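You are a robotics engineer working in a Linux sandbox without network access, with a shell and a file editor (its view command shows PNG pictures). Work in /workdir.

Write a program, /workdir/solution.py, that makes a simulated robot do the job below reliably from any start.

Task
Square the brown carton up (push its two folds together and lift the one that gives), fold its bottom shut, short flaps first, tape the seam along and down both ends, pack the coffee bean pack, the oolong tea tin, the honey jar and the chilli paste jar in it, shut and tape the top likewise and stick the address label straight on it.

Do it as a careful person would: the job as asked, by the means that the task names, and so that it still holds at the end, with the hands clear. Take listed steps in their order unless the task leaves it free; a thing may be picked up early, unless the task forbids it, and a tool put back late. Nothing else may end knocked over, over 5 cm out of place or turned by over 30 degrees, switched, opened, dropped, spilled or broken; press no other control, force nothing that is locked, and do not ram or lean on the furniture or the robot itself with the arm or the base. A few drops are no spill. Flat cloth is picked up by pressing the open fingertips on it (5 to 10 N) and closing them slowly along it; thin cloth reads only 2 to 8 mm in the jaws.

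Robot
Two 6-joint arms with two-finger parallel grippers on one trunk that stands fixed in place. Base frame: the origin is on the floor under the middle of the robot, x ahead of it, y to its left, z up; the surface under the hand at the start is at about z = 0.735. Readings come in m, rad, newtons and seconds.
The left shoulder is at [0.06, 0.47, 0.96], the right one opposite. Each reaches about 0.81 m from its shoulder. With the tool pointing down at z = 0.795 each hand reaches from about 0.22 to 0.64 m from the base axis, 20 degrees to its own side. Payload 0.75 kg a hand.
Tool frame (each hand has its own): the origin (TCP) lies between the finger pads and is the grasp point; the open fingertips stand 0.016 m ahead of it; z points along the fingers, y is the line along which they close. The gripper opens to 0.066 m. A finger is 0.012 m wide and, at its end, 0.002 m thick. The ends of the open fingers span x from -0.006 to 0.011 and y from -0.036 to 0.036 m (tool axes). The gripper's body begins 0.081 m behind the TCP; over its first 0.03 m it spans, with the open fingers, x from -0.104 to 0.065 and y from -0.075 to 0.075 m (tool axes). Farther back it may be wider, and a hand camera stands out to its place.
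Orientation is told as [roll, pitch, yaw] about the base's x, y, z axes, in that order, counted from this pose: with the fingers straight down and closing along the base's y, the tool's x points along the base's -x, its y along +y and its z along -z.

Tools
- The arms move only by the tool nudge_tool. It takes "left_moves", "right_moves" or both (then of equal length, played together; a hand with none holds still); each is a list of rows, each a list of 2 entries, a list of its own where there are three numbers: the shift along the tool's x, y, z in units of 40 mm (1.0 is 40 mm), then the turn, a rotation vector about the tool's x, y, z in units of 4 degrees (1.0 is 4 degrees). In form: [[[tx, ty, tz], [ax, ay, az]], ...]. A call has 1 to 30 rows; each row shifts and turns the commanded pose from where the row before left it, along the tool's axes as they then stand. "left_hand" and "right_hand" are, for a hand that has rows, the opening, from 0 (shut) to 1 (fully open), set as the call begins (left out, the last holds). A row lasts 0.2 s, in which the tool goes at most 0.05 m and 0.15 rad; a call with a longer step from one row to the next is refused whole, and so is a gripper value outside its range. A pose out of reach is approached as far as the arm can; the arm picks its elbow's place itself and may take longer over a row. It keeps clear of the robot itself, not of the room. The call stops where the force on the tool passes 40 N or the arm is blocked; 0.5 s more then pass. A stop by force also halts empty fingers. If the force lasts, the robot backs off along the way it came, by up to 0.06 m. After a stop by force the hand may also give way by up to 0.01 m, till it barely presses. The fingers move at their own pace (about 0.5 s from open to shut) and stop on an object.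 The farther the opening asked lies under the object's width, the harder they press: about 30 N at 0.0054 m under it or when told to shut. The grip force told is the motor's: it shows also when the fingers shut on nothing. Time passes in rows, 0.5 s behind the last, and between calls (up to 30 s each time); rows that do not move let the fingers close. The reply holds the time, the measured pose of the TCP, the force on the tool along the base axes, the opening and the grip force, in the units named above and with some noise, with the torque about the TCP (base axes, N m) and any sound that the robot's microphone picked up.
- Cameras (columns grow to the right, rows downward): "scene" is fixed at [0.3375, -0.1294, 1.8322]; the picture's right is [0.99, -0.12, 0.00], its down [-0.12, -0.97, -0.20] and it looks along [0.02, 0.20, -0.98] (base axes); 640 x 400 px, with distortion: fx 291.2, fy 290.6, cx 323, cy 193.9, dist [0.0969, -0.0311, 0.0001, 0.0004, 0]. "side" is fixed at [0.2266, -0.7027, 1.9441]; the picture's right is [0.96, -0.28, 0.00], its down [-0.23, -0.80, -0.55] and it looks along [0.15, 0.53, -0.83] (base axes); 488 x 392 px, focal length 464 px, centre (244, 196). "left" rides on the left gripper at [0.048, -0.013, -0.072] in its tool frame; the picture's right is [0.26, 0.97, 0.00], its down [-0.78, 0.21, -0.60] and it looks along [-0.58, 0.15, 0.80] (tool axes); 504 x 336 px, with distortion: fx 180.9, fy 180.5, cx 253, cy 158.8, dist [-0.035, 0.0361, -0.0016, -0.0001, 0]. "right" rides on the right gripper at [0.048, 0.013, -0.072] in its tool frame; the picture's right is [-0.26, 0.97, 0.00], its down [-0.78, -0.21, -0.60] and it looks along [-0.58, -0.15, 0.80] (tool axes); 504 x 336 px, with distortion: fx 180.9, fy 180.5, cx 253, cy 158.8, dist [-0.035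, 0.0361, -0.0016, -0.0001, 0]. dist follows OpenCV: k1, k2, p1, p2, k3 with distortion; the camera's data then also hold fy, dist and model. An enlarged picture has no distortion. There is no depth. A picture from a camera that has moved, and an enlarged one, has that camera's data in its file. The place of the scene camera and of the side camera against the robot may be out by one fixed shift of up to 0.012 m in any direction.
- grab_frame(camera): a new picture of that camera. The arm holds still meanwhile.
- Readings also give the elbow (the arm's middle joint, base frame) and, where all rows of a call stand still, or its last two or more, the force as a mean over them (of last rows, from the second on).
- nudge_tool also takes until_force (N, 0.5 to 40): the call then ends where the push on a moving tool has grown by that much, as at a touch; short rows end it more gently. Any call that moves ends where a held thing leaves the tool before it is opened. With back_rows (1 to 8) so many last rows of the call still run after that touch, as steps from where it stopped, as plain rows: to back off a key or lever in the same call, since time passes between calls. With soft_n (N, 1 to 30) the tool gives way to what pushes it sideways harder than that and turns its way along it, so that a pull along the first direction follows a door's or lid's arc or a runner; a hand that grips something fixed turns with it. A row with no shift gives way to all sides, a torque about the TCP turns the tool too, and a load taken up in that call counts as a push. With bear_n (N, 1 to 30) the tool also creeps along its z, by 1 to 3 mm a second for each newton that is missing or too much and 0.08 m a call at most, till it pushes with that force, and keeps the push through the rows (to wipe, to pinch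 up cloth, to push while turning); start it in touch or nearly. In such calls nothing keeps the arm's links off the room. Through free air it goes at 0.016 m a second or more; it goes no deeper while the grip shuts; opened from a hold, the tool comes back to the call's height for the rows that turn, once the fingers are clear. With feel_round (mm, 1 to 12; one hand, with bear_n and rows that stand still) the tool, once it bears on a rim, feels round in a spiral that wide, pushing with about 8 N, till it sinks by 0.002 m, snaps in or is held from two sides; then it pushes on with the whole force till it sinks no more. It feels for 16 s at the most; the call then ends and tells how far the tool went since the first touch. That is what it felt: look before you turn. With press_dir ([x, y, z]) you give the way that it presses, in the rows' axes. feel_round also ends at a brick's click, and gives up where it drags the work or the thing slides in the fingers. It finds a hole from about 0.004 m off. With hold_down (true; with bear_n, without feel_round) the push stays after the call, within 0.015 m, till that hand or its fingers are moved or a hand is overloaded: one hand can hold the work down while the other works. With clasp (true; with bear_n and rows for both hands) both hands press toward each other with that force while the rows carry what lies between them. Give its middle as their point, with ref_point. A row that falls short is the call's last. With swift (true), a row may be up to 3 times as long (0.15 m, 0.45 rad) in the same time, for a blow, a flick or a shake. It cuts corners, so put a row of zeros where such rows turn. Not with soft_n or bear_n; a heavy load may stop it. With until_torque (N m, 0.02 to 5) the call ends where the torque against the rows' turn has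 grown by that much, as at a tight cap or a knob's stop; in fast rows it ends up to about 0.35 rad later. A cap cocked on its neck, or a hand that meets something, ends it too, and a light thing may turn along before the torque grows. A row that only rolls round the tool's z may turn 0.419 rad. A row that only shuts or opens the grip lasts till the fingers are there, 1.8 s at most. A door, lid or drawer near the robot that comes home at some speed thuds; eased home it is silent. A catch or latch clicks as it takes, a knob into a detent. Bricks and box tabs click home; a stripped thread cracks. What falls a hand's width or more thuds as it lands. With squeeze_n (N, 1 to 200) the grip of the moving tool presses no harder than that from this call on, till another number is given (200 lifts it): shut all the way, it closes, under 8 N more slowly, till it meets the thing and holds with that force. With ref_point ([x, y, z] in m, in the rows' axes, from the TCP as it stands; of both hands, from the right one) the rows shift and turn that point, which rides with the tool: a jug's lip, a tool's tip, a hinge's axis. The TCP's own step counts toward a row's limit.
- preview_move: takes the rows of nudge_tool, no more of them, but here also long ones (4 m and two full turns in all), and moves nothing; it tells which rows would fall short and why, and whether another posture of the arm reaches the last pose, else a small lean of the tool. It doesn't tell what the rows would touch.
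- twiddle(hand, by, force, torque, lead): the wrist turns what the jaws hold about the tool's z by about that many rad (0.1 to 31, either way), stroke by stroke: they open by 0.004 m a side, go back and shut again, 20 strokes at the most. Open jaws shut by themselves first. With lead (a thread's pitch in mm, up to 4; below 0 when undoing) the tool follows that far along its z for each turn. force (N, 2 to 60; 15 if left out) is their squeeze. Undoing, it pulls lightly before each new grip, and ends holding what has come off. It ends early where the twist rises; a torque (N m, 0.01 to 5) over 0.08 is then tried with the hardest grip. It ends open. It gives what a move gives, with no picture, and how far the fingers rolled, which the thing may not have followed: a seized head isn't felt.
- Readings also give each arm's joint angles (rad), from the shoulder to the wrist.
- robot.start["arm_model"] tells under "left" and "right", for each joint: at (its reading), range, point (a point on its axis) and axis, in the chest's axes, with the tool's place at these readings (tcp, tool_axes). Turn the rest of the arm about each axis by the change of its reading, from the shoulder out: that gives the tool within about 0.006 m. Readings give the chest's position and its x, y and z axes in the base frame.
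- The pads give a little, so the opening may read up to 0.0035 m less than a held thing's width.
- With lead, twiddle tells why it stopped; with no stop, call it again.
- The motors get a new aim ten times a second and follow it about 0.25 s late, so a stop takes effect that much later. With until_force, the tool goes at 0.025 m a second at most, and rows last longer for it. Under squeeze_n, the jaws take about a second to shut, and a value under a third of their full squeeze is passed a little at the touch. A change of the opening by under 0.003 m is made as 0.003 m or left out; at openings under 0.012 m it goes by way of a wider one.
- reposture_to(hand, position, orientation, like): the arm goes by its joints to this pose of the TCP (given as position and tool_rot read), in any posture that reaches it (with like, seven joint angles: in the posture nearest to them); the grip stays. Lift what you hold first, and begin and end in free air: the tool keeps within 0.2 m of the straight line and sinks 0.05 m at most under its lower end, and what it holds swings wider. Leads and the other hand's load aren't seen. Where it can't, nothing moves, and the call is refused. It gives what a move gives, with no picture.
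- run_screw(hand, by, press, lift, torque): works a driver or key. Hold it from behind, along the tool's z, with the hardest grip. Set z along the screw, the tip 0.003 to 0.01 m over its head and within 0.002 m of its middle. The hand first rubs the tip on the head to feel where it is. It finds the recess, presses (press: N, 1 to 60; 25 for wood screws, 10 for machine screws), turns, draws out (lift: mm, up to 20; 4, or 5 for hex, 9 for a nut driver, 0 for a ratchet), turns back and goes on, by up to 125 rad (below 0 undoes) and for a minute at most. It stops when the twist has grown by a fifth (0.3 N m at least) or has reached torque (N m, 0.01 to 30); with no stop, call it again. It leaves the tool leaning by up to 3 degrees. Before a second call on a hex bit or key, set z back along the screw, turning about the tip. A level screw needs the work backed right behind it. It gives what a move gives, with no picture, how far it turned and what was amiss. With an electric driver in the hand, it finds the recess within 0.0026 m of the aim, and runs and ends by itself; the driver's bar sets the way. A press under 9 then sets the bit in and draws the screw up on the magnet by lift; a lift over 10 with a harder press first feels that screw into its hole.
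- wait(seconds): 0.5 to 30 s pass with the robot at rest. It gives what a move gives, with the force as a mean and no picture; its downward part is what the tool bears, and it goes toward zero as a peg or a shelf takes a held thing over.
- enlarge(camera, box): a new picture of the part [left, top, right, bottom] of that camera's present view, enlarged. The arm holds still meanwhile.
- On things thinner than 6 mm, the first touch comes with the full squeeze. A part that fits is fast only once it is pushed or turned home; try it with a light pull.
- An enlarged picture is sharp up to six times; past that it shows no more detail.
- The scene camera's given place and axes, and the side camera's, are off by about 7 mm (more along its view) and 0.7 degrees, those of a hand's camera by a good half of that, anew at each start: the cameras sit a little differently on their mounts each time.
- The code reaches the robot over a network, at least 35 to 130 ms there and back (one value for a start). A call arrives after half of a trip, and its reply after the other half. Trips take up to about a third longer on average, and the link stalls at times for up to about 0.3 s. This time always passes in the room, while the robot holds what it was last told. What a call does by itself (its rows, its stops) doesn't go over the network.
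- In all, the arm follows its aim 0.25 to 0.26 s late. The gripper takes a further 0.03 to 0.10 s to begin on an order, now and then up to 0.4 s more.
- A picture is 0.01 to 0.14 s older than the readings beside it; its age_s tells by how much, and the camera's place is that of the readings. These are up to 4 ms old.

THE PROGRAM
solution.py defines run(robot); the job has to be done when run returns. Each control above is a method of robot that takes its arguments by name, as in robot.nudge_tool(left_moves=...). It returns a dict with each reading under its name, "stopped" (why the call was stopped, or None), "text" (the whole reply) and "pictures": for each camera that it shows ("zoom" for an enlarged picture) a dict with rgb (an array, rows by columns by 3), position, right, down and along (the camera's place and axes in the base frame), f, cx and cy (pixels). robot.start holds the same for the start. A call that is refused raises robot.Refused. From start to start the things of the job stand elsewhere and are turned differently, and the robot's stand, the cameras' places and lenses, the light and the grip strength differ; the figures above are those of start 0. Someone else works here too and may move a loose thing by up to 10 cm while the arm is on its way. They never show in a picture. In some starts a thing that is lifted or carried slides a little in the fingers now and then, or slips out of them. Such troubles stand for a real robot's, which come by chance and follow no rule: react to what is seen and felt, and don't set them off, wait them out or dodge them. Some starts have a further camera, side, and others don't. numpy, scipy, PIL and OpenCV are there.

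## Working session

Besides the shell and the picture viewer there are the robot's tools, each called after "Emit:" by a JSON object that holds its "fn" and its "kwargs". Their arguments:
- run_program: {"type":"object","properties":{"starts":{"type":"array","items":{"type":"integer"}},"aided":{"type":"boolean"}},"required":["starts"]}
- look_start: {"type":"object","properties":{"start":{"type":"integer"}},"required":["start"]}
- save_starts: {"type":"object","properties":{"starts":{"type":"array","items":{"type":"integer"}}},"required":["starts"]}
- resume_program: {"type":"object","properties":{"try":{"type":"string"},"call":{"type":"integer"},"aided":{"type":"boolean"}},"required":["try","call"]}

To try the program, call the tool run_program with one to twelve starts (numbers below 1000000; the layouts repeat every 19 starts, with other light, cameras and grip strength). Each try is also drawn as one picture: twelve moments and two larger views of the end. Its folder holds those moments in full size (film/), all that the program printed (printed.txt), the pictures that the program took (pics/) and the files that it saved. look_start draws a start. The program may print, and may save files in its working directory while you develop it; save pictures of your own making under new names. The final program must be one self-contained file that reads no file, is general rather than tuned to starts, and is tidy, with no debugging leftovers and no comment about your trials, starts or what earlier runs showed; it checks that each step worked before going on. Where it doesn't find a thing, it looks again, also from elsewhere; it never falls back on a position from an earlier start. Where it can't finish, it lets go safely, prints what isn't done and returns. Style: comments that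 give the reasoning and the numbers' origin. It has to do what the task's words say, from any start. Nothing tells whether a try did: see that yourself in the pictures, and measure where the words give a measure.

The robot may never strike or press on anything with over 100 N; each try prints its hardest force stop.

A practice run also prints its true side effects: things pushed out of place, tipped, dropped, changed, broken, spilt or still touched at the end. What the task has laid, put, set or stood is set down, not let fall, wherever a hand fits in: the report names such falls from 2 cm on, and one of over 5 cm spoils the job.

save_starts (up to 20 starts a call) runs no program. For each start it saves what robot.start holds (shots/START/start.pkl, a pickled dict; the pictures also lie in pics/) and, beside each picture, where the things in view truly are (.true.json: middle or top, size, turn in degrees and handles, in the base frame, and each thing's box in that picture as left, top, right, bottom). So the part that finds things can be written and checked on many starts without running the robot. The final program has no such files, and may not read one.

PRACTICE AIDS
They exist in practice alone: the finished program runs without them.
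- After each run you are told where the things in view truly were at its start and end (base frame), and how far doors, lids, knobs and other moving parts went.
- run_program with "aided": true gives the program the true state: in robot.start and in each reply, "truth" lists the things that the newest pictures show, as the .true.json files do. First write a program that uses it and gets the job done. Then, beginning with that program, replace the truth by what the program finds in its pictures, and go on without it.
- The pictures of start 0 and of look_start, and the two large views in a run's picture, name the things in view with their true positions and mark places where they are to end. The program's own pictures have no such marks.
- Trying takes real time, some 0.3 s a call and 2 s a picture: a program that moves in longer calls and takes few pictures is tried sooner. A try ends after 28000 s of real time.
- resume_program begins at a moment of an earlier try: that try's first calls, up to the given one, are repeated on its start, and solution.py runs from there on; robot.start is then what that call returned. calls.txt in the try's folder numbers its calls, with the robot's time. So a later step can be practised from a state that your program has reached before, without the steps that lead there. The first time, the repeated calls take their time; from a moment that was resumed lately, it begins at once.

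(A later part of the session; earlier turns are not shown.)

```bash
cd /workdir && ls && cat e1.py
```

```text
L
build.py
dry
e1.py
mont.py
pics
runs
shots
solution.py
src
start0
v
x
import full
def run(robot):
    rig=devrig(robot,7); full.log_move=lambda *a:None
    c=rig.robot.truth['brown carton'];e1=rot_z(c['yaw']*DEG)@X; e2=np.cross(Z,e1); O=vec(*c['centre'][:2],TABLE)-e1*.11
    M=O+e1*.2+Z*.1+e2*.03
    CL=vec(-.005,.033,TIP); CR=vec(0,-.033,TIP)
    COR=np.array([[x,y,TIP] for x in(-.006,.007) for y in(-.035,-.033,.033,.035)])
    def RR(p,t,pitch=0):
        return posed(rot(e1*pitch*DEG)@axes_zx(-Z*np.cos(t*DEG)-e1*np.sin(t*DEG),-e2),CR,p)
    def RL(p,t=28,psi=45,lean=0):
        n=rot_z(-psi*DEG)@e1
        R=rot(-e2*lean*DEG)@axes_zy(-Z*np.cos(t*DEG)+n*np.sin(t*DEG),-n)
        return posed(R,CL,p-Z*((COR-CL)@R[2]).min())
    def tips():
        a=place(rig.pose('left'),CL)-O;b=place(rig.pose('right'),CR)-O
        return np.round([a@e1*1e3,a[2]*1e3,b@e1*1e3,b[2]*1e3],1),rig.force('left'),rig.force('right')
    def show(tag):
        T=rig.robot.truth;c=T['brown carton'];P('  ',tag,*tips(),T['left wall']['now'],c['foot_top_z'],c['centre'],c['yaw'],c['tilt'],rig.reading['stopped'])
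        return T['left wall']['now']
    for h,p in (('left',RL(O-e1*.012+Z*.1)),('right',RR(O+e1*.38+Z*.1,15))):
        rig.swing(h,rig.arms[h].solve(p,rig.arms[h].goal)); rig.settle(h)
    rig.move({'left':RL(O-e1*.008+Z*.015),'right':RR(O+e1*.376+Z*.015,15)}); rig.settle(*HANDS)
    rig.move({'left':RL(O-e1*.006-Z*.002),'right':RR(O+e1*.375-Z*.002,15)},step=.005); show('touch')
    z0=place(rig.pose('right'),CR)[2]-TABLE; zl=place(rig.pose('left'),CL)[2]-TABLE
    rig.move({'left':RL(O-e1*.004+Z*(zl+.001)),'right':RR(O+e1*.373+Z*(z0+.0082),15)},step=.005); rig.settle('right',point=CR,within=vec(.002,.0015,.0007),rounds=8)
    show('down')
    def at(th,s,dx,dl,dr,lz,tl=(),tr=(15,)):
        return RL(O+e2*dx+e1*(s+dl)+Z*lz,*tl),RR(O+e2*dx+e1*(s+.22)+Z*.0035+(e1*np.cos(th*DEG)+Z*np.sin(th*DEG))*(.15-dr),*tr)
    lz=zl+.001
    rig.move({'left':at(2,.003,0,.008,0,lz)[0]},step=.004); show('push')
    for a in ((2,.003,0,.012,.008,lz),(7,.003,0,.013,.012,lz),(12,0.003,0,.012,.013,lz),(20,0.003,0,.009,.011,.003),(30,.02,.01,.006,.008,.004,(28,65,5)),(45,.05,.025,.004,.007,.004,(22,85,18),(15,5)),(60,.08,.045,.002,.006,.004,(10,90,28),(15,12)),(75,.1,.045,0,.005,.004,(0,90,35),(15,20)),(84,.1,.045,-.001,.004,.004,(0,90,40),(12,25))):
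        l,r=at(*a); rig.move({'left':l,'right':r},step=.006); th=show(a[:2])
        if a[0]==20 and th<8 and not os.environ.get('DRY'): return
    snap(rig,M,cam='side'); ck(rig,'open',O=O,e1=e1)
    l,r=at(86,.1,.045,-.001,.003,.004,(0,90,40),(3,25)); rig.move({'right':r},step=.004,turn=.04); show('press')
    rig.move({'left':[shifted(l,-e1*.02),shifted(l,-e1*.04+Z*.15)]},step=.015); show('left away')
    snap(rig,M,cam='side'); ck(rig,'held',O=O,e1=e1)
    P(*[(n,t.get('centre'),t.get('pivot')) for n,t in rig.robot.truth.items() if 'now' in t],sep='\n')
```

```bash
cd /workdir && cat src/a_math.py src/b_rig.py
```

```text
import cv2
import numpy as np
from scipy.optimize import least_squares
from scipy.spatial.transform import Rotation

# ------------------------------------------------------------------ geometry
# A pose is a pair (position, rotation matrix); the matrix's columns are the frame's axes in the base frame.

X, Y, Z = np.eye(3)
DEG = np.pi / 180
TABLE = 0.735                       # height of the table top, as the task gives it
DOWN = np.diag([-1.0, 1.0, -1.0])   # the tool's axes at roll = pitch = yaw = 0


class Trouble(Exception):
    """A step cannot go on; the text says why."""


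def vec(*values):
    return np.array(values, float)


def norm(v):
    return float(np.linalg.norm(v))


def unit(v):
    return np.asarray(v, float) / norm(v)


def rot_x(a):
    c, s = np.cos(a), np.sin(a)
    return np.array([[1, 0, 0], [0, c, -s], [0, s, c]])


def rot_y(a):
    c, s = np.cos(a), np.sin(a)
    return np.array([[c, 0, s], [0, 1, 0], [-s, 0, c]])


def rot_z(a):
    c, s = np.cos(a), np.sin(a)
    return np.array([[c, -s, 0], [s, c, 0], [0, 0, 1]])


def rot(v):
    """Rotation matrix of a rotation vector."""
    return cv2.Rodrigues(np.asarray(v, float))[0]


def rotvec(m):
    return Rotation.from_matrix(m).as_rotvec()


def wrap(a, period=2 * np.pi):
    return (a + period / 2) % period - period / 2


def heading(v):
    return float(np.arctan2(v[1], v[0]))


def axes_zy(z, y):
    """Tool axes with the fingers along z and closing as nearly along y as that allows."""
    z = unit(z)
    y = unit(y - z * (y @ z))
    return np.c_[np.cross(y, z), y, z]


def axes_zx(z, x):
    """Tool axes with the fingers along z and the camera's side as nearly toward x as that allows."""
    return axes_zy(z, np.cross(z, x))


def compose(a, b):
    return a[0] + a[1] @ b[0], a[1] @ b[1]


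def place(pose, point):
    """Where a point that is given in a pose's frame lies."""
    return pose[0] + pose[1] @ point


def posed(axes, point, at):
    """The pose with these axes that has its own `point` at the place `at`."""
    return at - axes @ point, axes


def invert(a):
    return -a[1].T @ a[0], a[1].T


def between(a, b, t):
    return a[0] + (b[0] - a[0]) * t, a[1] @ rot(rotvec(a[1].T @ b[1]) * t)


def shifted(pose, d):
    return pose[0] + d, pose[1]


# ---------------------------------------------------------------- kinematics
# Link lengths, shoulder places and joint ranges are those of robot.start["arm_model"]. Its third joint is fixed and
# left out, and the left arm's yaw and roll joints count the other way round.

HANDS = ("left", "right")
SIGN = {"left": -1, "right": 1}
SHOULDER = {"left": vec(0.06, 0.47, 0.96), "right": vec(0.06, -0.47, 0.96)}
UPPER_ARM, UPPER_ARM_CRANK = np.hypot(0.3, 0.06), np.arctan2(0.06, 0.3)
FOREARM, WRIST_TO_TCP = 0.3, 0.2
JOINT_LOW = vec(-3.054, -1.815, 0.035, -3.054, -1.832, -3.054)
JOINT_HIGH = vec(3.054, 1.221, 3.106, 3.054, 2.199, 3.054)
FLANGE = np.array([[0, 0, 1.0], [0, 1, 0], [-1, 0, 0]])
TIP = 0.016                         # the fingertips stand this far ahead of the TCP


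def links(hand, q):
    """Elbow, wrist centre and tool pose at the joint angles q."""
    s = SIGN[hand]
    base = rot_z(s * q[0])
    elbow = SHOULDER[hand] + base @ vec(np.sin(q[1] + UPPER_ARM_CRANK), 0, np.cos(q[1] + UPPER_ARM_CRANK)) * UPPER_ARM
    fore = base @ rot_y(q[1] + q[2] - np.pi / 2)
    wrist = elbow + fore[:, 0] * FOREARM
    tool = fore @ rot_x(s * q[3]) @ rot_y(q[4]) @ rot_x(s * q[5]) @ FLANGE
    return elbow, wrist, (wrist + tool[:, 2] * WRIST_TO_TCP, tool)


def forward(hand, q):
    return links(hand, q)[2]


def postures(hand, pose):
    """The two elbow-up sets of joint angles that give the pose (wrist bent either way); none if out of reach."""
    s = SIGN[hand]
    w = pose[0] - pose[1][:, 2] * WRIST_TO_TCP - SHOULDER[hand]
    d = norm(w)
    if not 0.05 < d < UPPER_ARM + FOREARM - 1e-4:
        return []
    yaw = heading(w)
    lift = np.arctan2(np.hypot(w[0], w[1]), w[2]) - np.arccos((UPPER_ARM**2 + d * d - FOREARM**2) / (2 * UPPER_ARM * d))
    bend = np.pi - np.arccos((UPPER_ARM**2 + FOREARM**2 - d * d) / (2 * UPPER_ARM * FOREARM))
    m = (rot_z(yaw) @ rot_y(lift + bend - np.pi / 2)).T @ pose[1] @ FLANGE.T
    return [vec(s * yaw, lift - UPPER_ARM_CRANK, bend + UPPER_ARM_CRANK, s * np.arctan2(k * m[1, 0], -k * m[2, 0]),
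                k * np.arccos(np.clip(m[0, 0], -1, 1)), s * np.arctan2(k * m[0, 1], k * m[0, 2])) for k in (1, -1)]


def slack(q):
    """How far (rad) a posture is from the joints' ends, the stretched elbow and the straight (singular) wrist."""
    return float(min((q - JOINT_LOW).min(), (JOINT_HIGH - q).min(), q[2] - 0.36, abs(q[4]) - 0.1))


# -------------------------------------------------------------------- motion

# The soft joints come to rest short of their command: by their friction, against the way they last moved, and by
# their sag. Both are added to the command beforehand. The figures are command minus reading in free moves; at the
# shoulder they grow with the lever (m) on which the arm's weight hangs.
FRICTION = vec(0.15, 0.5, 0.4, 0.1, 0.2, 0.1) * DEG
SAG = vec(0, 0, 0.2, 0, 0, 0) * DEG
FRICTION_PER_LEVER = vec(0, 1.4, 0, 0, 0, 0) * DEG
SAG_PER_LEVER = vec(0, 2.2, 0, 0, 0, 0) * DEG
MAX_OPENING = 0.066


class Arm:
    """What is known of one arm. True joint angles are the readings plus `offset`."""

    def __init__(self, hand, reading):
        self.hand = hand
        self.offset = np.zeros(6)
        self.mount = np.zeros(6)        # shift and turn of the hand camera on its mount, in tool axes
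        self.trim = np.zeros((6, 2))    # for each joint: the bias and the friction that it shows beyond the figures
        self.doubt = np.tile(np.diag([0.4 * DEG, 0.15 * DEG]) ** 2, (6, 1, 1))     # and their covariance
        self.restart(reading)

    def restart(self, reading):
        """At the start and after a stop the robot's commanded pose is the measured one."""
        self.goal = reading             # the joint readings that are aimed at
        self.command = forward(self.hand, reading)      # copy of the robot's commanded pose, from which its rows count
        self.way = np.zeros(6)          # -1..1 for each joint: the side of its friction that it leans on
        self.doubt[:, 0, 0] += (0.3 * DEG) ** 2

    def aim(self, q):
        """Makes q the goal and returns the pose to command for it."""
        self.way = np.clip(self.way + np.clip((q - self.goal) / (0.06 * DEG), -1, 1), -1, 1)
        self.doubt[:, 0, 0] += (0.07 * DEG) ** 2 * np.abs(q - self.goal).max() / DEG / 3
        self.goal = q
        elbow, wrist, (tcp, _) = links(self.hand, q)
        lever = (0.5 * elbow + 0.5 * wrist + 0.25 * tcp - 1.25 * SHOULDER[self.hand]) @ rot_z(SIGN[self.hand] * q[0])[:, 0]
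        friction = FRICTION + FRICTION_PER_LEVER * lever + self.trim[:, 1]
        return forward(self.hand, q + friction * self.way - SAG - SAG_PER_LEVER * lever + self.trim[:, 0])

    def learn(self, reading, before):
        """A Kalman step on the trim, from the joints that were sliding in a free move or fell short of their goal."""
        for j, miss in enumerate(np.clip(self.goal - reading, -1.5 * DEG, 1.5 * DEG)):
            way = self.way[j]
            if abs(way) == 1 and (miss * way > 0 or (reading[j] - before[j]) * way > 0.2 * DEG):
                seen = self.doubt[j] @ vec(1, way)
                gain = seen / (seen @ vec(1, way) + (0.12 * DEG) ** 2)
                self.trim[j] += gain * miss
                self.doubt[j] += np.diag([(0.08 * DEG) ** 2, 0]) - np.outer(gain, seen)

    def solve(self, pose, near):
        """Joint readings for a true pose, in the posture nearest to `near`; None if there is none."""
        found = [q - self.offset for q in postures(self.hand, pose)]
        return min(found, key=lambda q: np.abs(q - near).sum()) if found else None

    def track(self, poses, start):
        """Joint readings along closely spaced poses; None where the arm cannot follow them without a jump."""
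        out = []
        for pose in poses:
            q = self.solve(pose, start)
            if q is None or slack(q) < 0.04 or np.abs(q - start).max() > 0.7:
                return None
            out.append(q)
            start = q
        return out


class Rig:
    """Moves both arms in true coordinates and keeps the newest readings."""

    def __init__(self, robot):
        self.robot = robot
        self.reading = robot.start
        self.arms = {hand: Arm(hand, self.joints(hand)) for hand in HANDS}
        self.before = {hand: self.joints(hand) for hand in HANDS}      # the joints before the last call

    def joints(self, hand):
        """The joint readings, made to agree with the TCP's position, which is read five times as finely."""
        q = np.delete(vec(*self.reading[hand + "_joint angles"]), 2)
        near = [p for p in postures(hand, (vec(*self.reading[hand + "_position"]), forward(hand, q)[1]))
                if np.abs(p - q).max() < 2 * DEG]
        return near[0] if near else q

    def pose(self, hand):
        """Where the tool truly is."""
        return forward(hand, self.joints(hand) + self.arms[hand].offset)

    def goal(self, hand):
        """Where the tool was last sent."""
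        return forward(hand, self.arms[hand].goal + self.arms[hand].offset)

    def width(self, hand):
        return self.reading[hand + "_width"]

    def force(self, hand):
        return vec(*self.reading[hand + "_ft_force"])

    def send(self, commands, opening=None, **options):
        """Plays commanded poses as rows, 30 to a call. Returns False if the robot stopped or fell short."""
        count = len(next(iter(commands.values())))
        for first in range(0, count, 30):
            call = dict(options)
            for hand, poses in commands.items():
                arm, rows = self.arms[hand], []
                for pose in poses[first:first + 30]:
                    shift, turn = compose(invert(arm.command), pose)
                    rows.append([(shift / 0.04).tolist(), (rotvec(turn) / (4 * DEG)).tolist()])
                    arm.command = pose
                call[hand + "_moves"] = rows
                if opening and hand in opening:
                    call[hand + "_hand"] = float(np.clip(opening[hand] / MAX_OPENING, 0, 1))
            self.before.update({hand: self.joints(hand) for hand in commands})
            self.reading = self.robot.nudge_tool(**call)
            log_move(self, commands)  # DEV
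            if self.reading["stopped"] or "out of reach" in self.reading["text"]:
                for hand in commands:
                    self.arms[hand].restart(self.joints(hand))
                return False
        return True

    def follow(self, tracks, opening=None, **options):
        """Plays tracks of joint readings."""
        return self.send({hand: [self.arms[hand].aim(q) for q in track] for hand, track in tracks.items()},
                         opening, **options)

    def sample(self, routes, step, turn, starts=None):
        """Cuts routes (lists of poses, equally long for both hands) into steps that the hands take together."""
        out = {hand: [starts[hand] if starts else self.goal(hand)] for hand in routes}
        for i in range(len(next(iter(routes.values())))):
            legs = {hand: (out[hand][-1], route[i]) for hand, route in routes.items()}
            n = int(np.ceil(max(max(norm(b[0] - a[0]) / step, norm(rotvec(a[1].T @ b[1])) / turn, 0.5)
                                for a, b in legs.values())))
            for hand, (a, b) in legs.items():
                out[hand] += [between(a, b, (k + 1) / n) for k in range(n)]
        return {hand: poses[1:] for hand, poses in out.items()}

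    def move(self, routes, step=0.025, turn=0.11, opening=None, **options):
        """Takes one or both tools in straight lines through the given poses; step and turn are per 0.2 s row."""
        routes = {hand: route if isinstance(route, list) else [route] for hand, route in routes.items()}
        tracks = {}
        for hand, poses in self.sample(routes, step, turn).items():
            tracks[hand] = self.arms[hand].track(poses, self.arms[hand].goal)
            if tracks[hand] is None:
                raise Trouble(f"the {hand} arm cannot reach along the way it needs")
        return self.follow(tracks, opening, **options)

    def settle(self, *hands, point=vec(0, 0, TIP), within=0.0015, rounds=4):
        """In free air: learns from what is left between goal and reading, and works it off at that point of the tool."""
        for left in range(rounds, -1, -1):
            tracks = {}
            for hand in hands:
                arm, q = self.arms[hand], self.joints(hand)
                arm.learn(q, self.before[hand])
                self.before[hand] = q
                if left and np.any(np.abs(place(self.pose(hand), point) - place(self.goal(hand), point)) > within):
                    miss = arm.goal - q
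                    arm.way = np.where(np.abs(miss) > 0.07 * DEG, np.sign(miss), 0.5 * arm.way)
                    tracks[hand] = [arm.goal] * 2
            if not tracks or not self.follow(tracks):
                return
            hands = tuple(tracks)

    def grip(self, opening, rows=3, **options):
        """Sets the openings (m) while the arms stand still."""
        return self.send({hand: [self.arms[hand].command] * rows for hand in opening}, opening, **options)

    def swing(self, hand, q):
        """Goes by the joints to the joint readings q; for large turns and changes of posture in free air."""
        arm = self.arms[hand]
        arm.way = np.sign(q - arm.goal)
        arm.command = arm.aim(q)
        self.before[hand] = self.joints(hand)
        self.reading = self.robot.reposture_to(
            hand=hand, position=arm.command[0].tolist(), like=np.insert(q, 2, 0.0).tolist(),
            orientation=Rotation.from_matrix(arm.command[1] @ DOWN).as_euler("xyz").tolist())
        log_move(self, [hand])  # DEV
```

```bash
cd /workdir && cat build.py dry L && ls x src && cat x/devtools.py 2>/dev/null || cat src/*dev*
```

```text
#!/usr/bin/env python3
"""build.py            -> final solution.py (no DEV lines)
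   build.py exp.py     -> x/full.py (sources+devtools) and solution.py = experiment importing it"""
import sys,glob,re
src=''.join(open(f).read() for f in sorted(glob.glob('/workdir/src/*.py')))
open('/workdir/x/full.py','w').write(src+'\n'+open('/workdir/x/devtools.py').read())
if len(sys.argv)>1:
    if sys.argv[1]!='-': open('/workdir/solution.py','w').write("import sys; sys.path.insert(0,'/workdir/x')\nfrom full import *\n"+open(sys.argv[1]).read())
else:
    open('/workdir/solution.py','w').write(''.join(l for l in src.splitlines(True) if not l.rstrip().endswith('# DEV')))
#!/bin/bash
# dry START : kinematic dry run of solution.py
mkdir -p /tmp/dry; cd /tmp/dry; rm -f *; DRY=1 python3 -c "
import runpy,sys; sys.path.insert(0,'/workdir/x'); import full
f=full.Fake($1); runpy.run_path('/workdir/solution.py')['run'](f); print('dry ok, rows',f.rows)" 2>&1 | tail -${2:-4}
#!/bin/bash
# L [cols] [width] : show log of the newest run and montage its snaps to v/m.png
d=${D:-$(ls -d /workdir/runs/* | tail -1)}; echo $d; grep -E "${G:-.}" $d/log.txt | tail -${N:-60} | cut -c1-${C:-210}; tail -4 $d/printed.txt | cut -c1-300
rm -f /workdir/v/m.png; ls $d/s[0-9]*.png >/dev/null 2>&1 && python3 /workdir/mont.py /workdir/v/m.png ${1:-3} ${2:-480} $d/s[0-9]*.png
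src:
a_math.py
b_rig.py

x:
__pycache__
cal1.py
cal2.py
cal3.py
cal4.py
dev.py
devtools.py
e_gun.py
e_square.py
fr.py
fr2.py
fr3.py
full.py
lib0.py
loc0.pkl
loc16.pkl
loc7.pkl
off0.pkl
off16.pkl
off7.pkl
plot.py
rect.py
# appended after the sources in dev builds
import pickle,json,os,time,sys
np.set_printoptions(precision=4,suppress=True,linewidth=190)
_LOG=None
def P(*a):
    global _LOG
    if _LOG is None: _LOG=open('log.txt','a')
    print(*a,file=_LOG,flush=True)
def log_move(rig,hands):
    r=rig.reading
    for h in hands:
        (p,R),(gp,gR)=rig.pose(h),rig.goal(h)
        P(f"#{rig.robot.n} t={r['time']} {h[0]} {np.round(gp,3)} e{np.round((p-gp)*1000).astype(int)} r{np.round(rotvec(R@gR.T)/DEG,1)} F{rig.force(h)} w{r[h+'_width']} {r[h+'_finger_force']} q{np.round(rig.joints(h),2)}")
    extra=[l for l in r['text'].split('\n') if not l.startswith(('time','left_','right_','chest','left joints','right joints'))]
    if extra: P('   !!',extra)
class Counted:
    def __init__(s,robot,n=0): s._r=robot; s.n=n; s.start=robot.start; s.Refused=robot.Refused; s.truth={}; s._t(robot.start)
    def _t(s,r):
        if r.get('truth'): s.truth={t['name'].replace('brown carton ',''):t for t in r['truth']}
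    def __getattr__(s,k):
        f=getattr(s._r,k)
        def g(**kw):
            s.n+=1; r=f(**kw); s._t(r); return r
        return g
def ck(rig,name,**extra):
    rb=rig.robot; rig.robot=None
    pickle.dump((rig,rb.n,extra),open(f'ck_{name}.pkl','wb')); rig.robot=rb; P('CK',name,rb.n)
def resume(robot,run,name):
    rig,n,extra=pickle.load(open(f'/workdir/runs/{run}/ck_{name}.pkl','rb'))
    rig.robot=Counted(robot,n); Fake.rig=rig; return rig,extra
_shot=[0]
def snap(rig,P0=None,half=.2,cam='scene',name='',show=True):
    if not hasattr(rig,'cam0'): rig.cam0={}
    if cam not in HANDS and cam not in rig.cam0:
        v=rig.robot.start['pictures'].get(cam) or rig.robot.grab_frame(camera=cam)['pictures'][cam]
        rig.cam0[cam]={a:(b if a!='rgb' else b.shape) for a,b in v.items()}
    if cam in HANDS: z=rig.robot.grab_frame(camera=cam)['pictures'][cam]
    else:
        p=rig.cam0[cam]; d=P0-p['position']; H,W=p['rgb'][:2]
        u,v=p['cx']+p['f']*(d@p['right'])/(d@p['along']),p['cy']+p['f']*(d@p['down'])/(d@p['along']); r=half*p['f']/(d@p['along']); rw=r*W/H
        z=rig.robot.enlarge(camera=cam,box=[int(max(0,u-rw)),int(max(0,v-r)),int(min(W,u+rw)),int(min(H,v+r))])['pictures']['zoom']
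    f=f's{_shot[0]:02d}_{name}'; _shot[0]+=1
    cv2.imwrite(f+'.png',z['rgb'][:,:,::-1]); json.dump({k:(v.tolist() if hasattr(v,'tolist') else v) for k,v in z.items() if k!='rgb'},open(f+'.json','w'))
    if show: angles(rig,f)
    return z
def angles(rig,tag=''):
    T=rig.robot.truth
    P('   ANG',tag,' '.join(f"{''.join(w[0] for w in n.split())}={t['now']:.0f}" for n,t in sorted(T.items()) if 'now' in t),[(t['centre'],t['yaw'],t['tilt']) for n,t in T.items() if n in('brown carton','red tape gun')])
def devrig(robot,start):
    rig=Rig(Counted(robot)); x=pickle.load(open(f'/workdir/x/off{start}.pkl','rb'))
    rig.arms['left'].offset,rig.arms['left'].mount,rig.arms['right'].offset,rig.arms['right'].mount=x[6:12],x[12:18],x[18:24],x[24:30]
    rig.scene_error=x[:6]
    return rig
class Fake:
    "kinematic stand-in for dry runs of experiments"
    Refused=type('Refused',(Exception,),{})
    def __init__(s,start):
        s.start=pickle.load(open(f'/workdir/shots/{start}/start.pkl','rb')); tr={}
        import glob
        for f in glob.glob(f'/workdir/shots/{start}/pics/*.true.json'):
            d=json.load(open(f))
            for t in (d if isinstance(d,list) else d.get('things',d)): tr[t['name']]=t
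        s.start['truth']=list(tr.values()); s.r=dict(s.start); s.r['text']=''; s.r['stopped']=None; s.rig=None; s.rows=0
    def _go(s,**kw):
        r=dict(s.r)
        for h in HANDS: r[h+'_joint angles']=np.insert(Fake.rig.arms[h].goal,2,0); r[h+'_position']=forward(h,Fake.rig.arms[h].goal)[0]
        s.rows+=max(len(kw.get('left_moves',[])),len(kw.get('right_moves',[])))
        for k in ('left_moves','right_moves'):
            for a,b in kw.get(k,[]):
                if norm(a)*.04>.05 or norm(b)*4*DEG>.15: print('ROW TOO LONG',k,a,b)
        return r
    nudge_tool=reposture_to=wait=_go
    def grab_frame(s,camera): return dict(pictures={camera:s.start['pictures'].get(camera,s.start['pictures']['scene'])})
    def enlarge(s,camera,box): return dict(pictures={'zoom':s.start['pictures']['scene']})
_init=Rig.__init__
def _init2(s,*a): _init(s,*a); Fake.rig=s
Rig.__init__=_init2
_track=Arm.track
def _track2(s,poses,start):
    out=_track(s,poses,start)
    if out is None and os.environ.get('DRY'):
        for i,p in enumerate(poses):
            q=s.solve(p,start)
            if q is None or slack(q)<.04 or np.abs(q-start).max()>.7: print('TRACK FAIL',s.hand,i,len(poses),p[0],'z',p[1][:,2],'q',q,'from',start); break
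            start=q
    return out
Arm.track=_track2
```

```bash
cd /workdir && sed -i "s|    P(\*\[(n,t.get('centre'),t.get('pivot')) for n,t in rig.robot.truth.items() if 'now' in t\],sep='\\\\n')|    for n,t in rig.robot.truth.items():\n        if 'now' in t: P(n,t)|" e1.py && tail -4 e1.py && ./build.py e1.py && ./dry 7 && cat shots/7/pics/000_scene.true.json | python3 -c "
import json,sys
d=json.load(sys.stdin)
for t in (d if isinstance(d,list) else d['things']): print(t)"
```

```text
    rig.move({'left':[shifted(l,-e1*.02),shifted(l,-e1*.04+Z*.15)]},step=.015); show('left away')
    snap(rig,M,cam='side'); ck(rig,'held',O=O,e1=e1)
    for n,t in rig.robot.truth.items():
        if 'now' in t: P(n,t)
dry ok, rows 67
{'name': 'brown carton', 'centre': [0.361, 0.13, 0.737], 'size': [0.22, 0.101, 0.004], 'yaw': -91.0, 'tilt': 0, 'foot_top_z': [0.735, 0.738]}
{'name': 'coffee bean pack', 'centre': [0.369, 0.528, 0.779], 'size': [0.052, 0.036, 0.078], 'yaw': -28.0, 'tilt': 0, 'foot_top_z': [0.74, 0.818], 'box': [106, 178, 142, 202]}
{'name': 'brown carton inside', 'top': [0.316, 0.131, 0.813], 'size': [0.208, 0.138], 'yaw': -91.0}
{'name': 'oolong tea tin', 'centre': [0.449, 0.486, 0.776], 'size': [0.05, 0.05, 0.072], 'yaw': -28.0, 'tilt': 0, 'foot_top_z': [0.74, 0.812], 'box': [138, 146, 166, 176]}
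{'name': 'honey jar', 'centre': [0.327, 0.449, 0.771], 'size': [0.048, 0.048, 0.062], 'yaw': -28.0, 'tilt': 0, 'foot_top_z': [0.74, 0.802], 'box': [137, 194, 165, 220]}
{'name': 'chilli paste jar', 'centre': [0.406, 0.406, 0.765], 'size': [0.052, 0.052, 0.05], 'yaw': -28.0, 'tilt': 0, 'foot_top_z': [0.74, 0.79], 'box': [164, 169, 191, 195]}
{'name': 'address label', 'centre': [0.394, -0.356, 0.81], 'size': [0.076, 0.114, 0.0], 'yaw': -90.0, 'tilt': 0, 'foot_top_z': [0.809, 0.811], 'box': [464, 201, 499, 251]}
{'name': 'label feeder', 'centre': [0.42, -0.356, 0.772], 'size': [0.12, 0.118, 0.075], 'yaw': -90.0, 'tilt': 0, 'foot_top_z': [0.735, 0.81], 'box': [448, 190, 508, 245]}
{'name': 'red tape gun', 'centre': [0.419, -0.195, 0.764], 'size': [0.307, 0.125, 0.058], 'yaw': 4.0, 'tilt': 0, 'foot_top_z': [0.735, 0.793], 'handles': [[0.327, -0.218, 0.764]], 'box': [384, 155, 438, 274]}
{'name': 'flat produce tray', 'centre': [0.388, 0.467, 0.742], 'size': [0.18, 0.19, 0.014], 'yaw': -28.0, 'tilt': 0, 'foot_top_z': [0.735, 0.749], 'box': [105, 147, 204, 233]}
{'name': 'brown carton left bottom flap', 'centre': [0.276, 0.166, 0.743], 'handles': [[0.246, 0.143, 0.744]], 'moves': 'turns', 'axis': [-0.02, -1.0, 0.03], 'pivot': [0.315, 0.166, 0.743], 'now': 0.0, 'shut_open': [90.0, 0.0], 'box': [227, 227, 291, 266]}
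{'name': 'brown carton left wall', 'centre': [0.361, 0.165, 0.743], 'moves': 'turns', 'axis': [-1.0, 0.02, 0.0], 'pivot': [0.36, 0.09, 0.744], 'now': 2.0, 'shut_open': [90.0, 0.0], 'box': [234, 193, 299, 237]}
{'name': 'brown carton front bottom flap', 'centre': [0.272, 0.131, 0.737], 'handles': [[0.243, 0.168, 0.737]], 'moves': 'turns', 'axis': [0.02, 1.0, 0.0], 'pivot': [0.31, 0.131, 0.737], 'now': 0.0, 'shut_open': [90.0, 0.0], 'box': [227, 238, 312, 274]}
```

View /workdir/start0/pics/000_side.png

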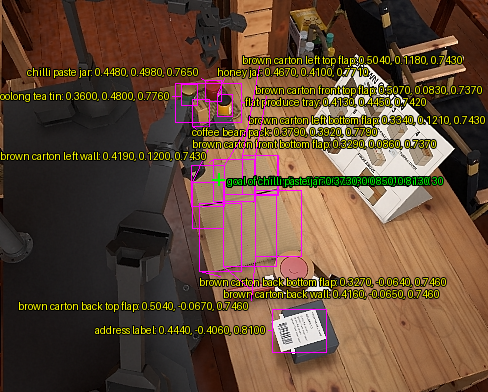

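Emit:
{"fn": "run_program", "kwargs": {"starts": [7], "aided": true}}

```text
start 7: the program ran to its end; ended at 32 s after 26 calls; force stops 0; side effects: pc carton right is still touched; pc carton back is still touched; picture: runs/023_start7/film.png
truly, at the start (base frame, m): brown carton middle [0.361, 0.13, 0.737], turned -91.0 degrees; coffee bean pack middle [0.369, 0.528, 0.779], turned -28.0 degrees; brown carton inside top [0.316, 0.131, 0.813], turned -91.0 degrees; oolong tea tin middle [0.449, 0.486, 0.776], turned -28.0 degrees; honey jar middle [0.327, 0.449, 0.771], turned -28.0 degrees; chilli paste jar middle [0.406, 0.406, 0.765], turned -28.0 degrees; address label middle [0.394, -0.356, 0.81], turned -90.0 degrees; label feeder middle [0.42, -0.356, 0.772], turned -90.0 degrees; red tape gun middle [0.419, -0.195, 0.764], turned 4.0 degrees; flat produce tray middle [0.388, 0.467, 0.742], turned -28.0 degrees; brown carton left bottom flap middle [0.276, 0.166, 0.743], turned to 0.0 degrees (shut 90.0, open 0.0); brown carton left wall middle [0.361, 0.165, 0.743], turned to 2.0 degrees (shut 90.0, open 0.0); brown carton front bottom flap middle [0.272, 0.131, 0.737], turned to 0.0 degrees (shut 90.0, open 0.0)
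truly, at the end (base frame, m): brown carton middle [0.402, 0.03, 0.737], turned -89.0 degrees; coffee bean pack middle [0.369, 0.528, 0.779], turned -28.0 degrees; brown carton inside top [0.357, 0.03, 0.813], turned -89.0 degrees; oolong tea tin middle [0.449, 0.486, 0.776], turned -28.0 degrees; honey jar middle [0.327, 0.449, 0.771], turned -28.0 degrees; chilli paste jar middle [0.406, 0.406, 0.765], turned -28.0 degrees; address label middle [0.394, -0.356, 0.81], turned -90.0 degrees; brown carton back wall middle [0.402, 0.019, 0.89], turned to 94.3 degrees (shut 90.0, open 0.0); brown carton right wall middle [0.403, -0.087, 0.813], turned to 85.7 degrees (shut 90.0, open 0.0); brown carton back bottom flap middle [0.313, 0.018, 0.89], turned to 0.0 degrees (shut 90.0, open 0.0); brown carton left wall middle [0.401, 0.136, 0.814], turned to 85.7 degrees (shut 90.0, open 0.0); brown carton left bottom flap middle [0.316, 0.136, 0.814], turned to 0.0 degrees (shut 90.0, open 0.0); brown carton right bottom flap middle [0.318, -0.088, 0.813], turned to -0.0 degrees (shut 90.0, open 0.0); brown carton back top flap middle [0.491, 0.02, 0.89], turned to 0.0 degrees (shut 90.0, open 0.0); brown carton right top flap middle [0.488, -0.086, 0.813], turned to 0.2 degrees (shut 90.0, open 0.0); brown carton left top flap middle [0.486, 0.137, 0.814], turned to 0.0 degrees (shut 90.0, open 0.0)
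truly, parts that move: brown carton left bottom flap turns from 90 (shut) to 0 (open) degrees: 0 at the start, 0 to 0 on the way, 0 at the end; brown carton left wall turns from 90 (shut) to 0 (open) degrees: 2 at the start, 2 to 87.7 on the way, 85.7 at the end; brown carton front bottom flap turns from 90 (shut) to 0 (open) degrees: 0 at the start, 0 to 0.2 on the way, 0.2 at the end; brown carton left top flap turns from 90 (shut) to 0 (open) degrees: 0 at the start, 0 to 0 on the way, 0 at the end; brown carton front top flap turns from 90 (shut) to 0 (open) degrees: 0 at the start, 0 to 0 on the way, 0 at the end; brown carton back wall turns from 90 (shut) to 0 (open) degrees: 178 at the start, 92.3 to 178 on the way, 94.3 at the end; brown carton back bottom flap turns from 90 (shut) to 0 (open) degrees: 0 at the start, 0 to 0 on the way, 0 at the end; brown carton right wall turns from 90 (shut) to 0 (open) degrees: 2 at the start, 2 to 87.7 on the way, 85.7 at the end
```

```bash
cd /workdir && C=260 ./L 2 700
```

```text
/workdir/runs/023_start7
   touch [ -5.8   0.7 373.6   0.8] [-5.2  5.4  6.5] [-3.6 -6.6  9.4] 2.0 [0.735, 0.738] [0.361, 0.13, 0.737] -91.0 0 None
   down [ -2.6   2.4 371.7   9.2] [ 0.  -0.2 -2.6] [-0.3  0.8 -0.6] 2.0 [0.735, 0.738] [0.361, 0.13, 0.737] -91.0 0 None
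   push [  5.    3.2 373.5   9.6] [-4.3 11.8  8.2] [ 0.7 -4.7 -1.9] 2.0 [0.735, 0.739] [0.359, 0.124, 0.737] -90.0 0 None
   (2, 0.003) [  5.4   2.9 374.3   8.3] [-7.2 15.3 11.2] [ -3.6 -15.1   9.1] 2.0 [0.735, 0.738] [0.359, 0.123, 0.737] -90.0 0 None
   (7, 0.003) [  5.8   2.9 374.3  12.7] [-5.  17.5 10.9] [ -1.  -12.8  -3.2] 3.9 [0.735, 0.739] [0.359, 0.123, 0.737] -90.0 0 None
   (12, 0.003) [  5.7   3.1 372.9  23. ] [-0.7 11.6  8.5] [ -1.8 -15.8  -2.5] 7.9 [0.735, 0.739] [0.359, 0.123, 0.737] -90.0 0 None
   (20, 0.003) [  4.3   3.1 367.3  44. ] [4.6 8.1 2. ] [ -1.5 -12.9  -1.5] 16.0 [0.735, 0.738] [0.36, 0.124, 0.737] -90.0 0 None
   (30, 0.02) [ 17.5   3.1 370.2  70.6] [-3.5 10.5  1.5] [-1.2 -7.6 -0.5] 26.9 [0.735, 0.738] [0.369, 0.11, 0.737] -90.0 0 None
   (45, 0.05) [ 42.4   4.5 376.3 101.6] [-3.4 13.2  5.6] [ 1.1 -4.7  0. ] 41.1 [0.735, 0.74] [0.384, 0.084, 0.737] -90.0 0 None
   (60, 0.08) [ 74.3   6.6 377.7 129.9] [ 2.5  5.9 -3.5] [-0.1 -5.3  3. ] 57.4 [0.735, 0.743] [0.403, 0.052, 0.739] -90.0 1 None
   (75, 0.1) [ 92.1   7.6 360.  148.7] [2.8 6.  0.1] [ 1.9 -0.6  4.3] 73.0 [0.735, 0.744] [0.404, 0.034, 0.74] -90.0 1 None
   (84, 0.1) [ 96.9   9.4 333.9 156.4] [-0.1  0.2 -0.7] [-4.3 -5.1  8.4] 85.5 [0.735, 0.746] [0.402, 0.029, 0.74] -89.0 2 None
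   ANG s00_ bbf=0 btf=0 bw=94 fbf=0 lbf=0 ltf=0 lw=86 rbf=-0 rw=86 [([0.402, 0.029, 0.74], -89.0, 2)]
CK open 23
   press [ 96.5   8.8 327.  158.2] [1.  0.7 0.3] [-3.6 -5.3  7.5] 87.7 [0.735, 0.745] [0.402, 0.03, 0.74] -89.0 2 None
   left away [ 58.8 160.  327.2 156.9] [-0.2 -0.2 -1.5] [-3.5 -5.7  6.7] 85.7 [0.735, 0.739] [0.402, 0.03, 0.737] -89.0 0 None
   ANG s01_ bbf=0 btf=0 bw=94 lbf=0 ltf=0 lw=86 rbf=-0 rtf=0 rw=86 [([0.402, 0.03, 0.737], -89.0, 0)]
CK held 26
back wall {'name': 'brown carton back wall', 'centre': [0.402, 0.019, 0.89], 'moves': 'turns', 'axis': [-1.0, -0.01, 0.0], 'pivot': [0.403, -0.091, 0.888], 'now': 94.3, 'shut_open': [90.0, 0.0]}
right wall {'name': 'brown carton right wall', 'centre': [0.403, -0.087, 0.813], 'moves': 'turns', 'axis': [-1.0, -0.01, 0.0], 'pivot': [0.403, -0.08, 0.738], 'now': 85.7, 'shut_open': [90.0, 0.0]}
back bottom flap {'name': 'brown carton back bottom flap', 'centre': [0.313, 0.018, 0.89], 'handles': [[0.284, -0.018, 0.89]], 'moves': 'turns', 'axis': [0.01, -1.0, 0.0], 'pivot': [0.352, 0.019, 0.89], 'now': 0.0, 'shut_open': [90.0, 0.0]}
left wall {'name': 'brown carton left wall', 'centre': [0.401, 0.136, 0.814], 'moves': 'turns', 'axis': [-1.0, -0.01, 0.0], 'pivot': [0.401, 0.129, 0.888], 'now': 85.7, 'shut_open': [90.0, 0.0]}
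left bottom flap {'name': 'brown carton left bottom flap', 'centre': [0.316, 0.136, 0.814], 'handles': [[0.286, 0.134, 0.838]], 'moves': 'turns', 'axis': [0.0, -0.08, 1.0], 'pivot': [0.354, 0.136, 0.814], 'now': 0.0, 'shut_open': [90.0, 0.0]}
right bottom flap {'name': 'brown carton right bottom flap', 'centre': [0.318, -0.088, 0.813], 'handles': [[0.288, -0.086, 0.789]], 'moves': 'turns', 'axis': [0.0, 0.08, -1.0], 'pivot': [0.356, -0.088, 0.813], 'now': -0.0, 'shut_open': [90.0, 0.0]}
back top flap {'name': 'brown carton back top flap', 'centre': [0.491, 0.02, 0.89], 'handles': [[0.521, 0.02, 0.89]], 'moves': 'turns', 'axis': [-0.01, 1.0, 0.0], 'pivot': [0.453, 0.02, 0.89], 'now': 0.0, 'shut_open': [90.0, 0.0]}
right top flap {'name': 'brown carton right top flap', 'centre': [0.488, -0.086, 0.813], 'handles': [[0.518, -0.086, 0.813]], 'moves': 'turns', 'axis': [0.0, -0.08, 1.0], 'pivot': [0.45, -0.087, 0.813], 'now': 0.2, 'shut_open': [90.0, 0.0]}
left top flap {'name': 'brown carton left top flap', 'centre': [0.486, 0.137, 0.814], 'handles': [[0.516, 0.137, 0.814]], 'moves': 'turns', 'axis': [0.0, 0.08, -1.0], 'pivot': [0.448, 0.137, 0.814], 'now': 0.0, 'shut_open': [90.0, 0.0]}
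```

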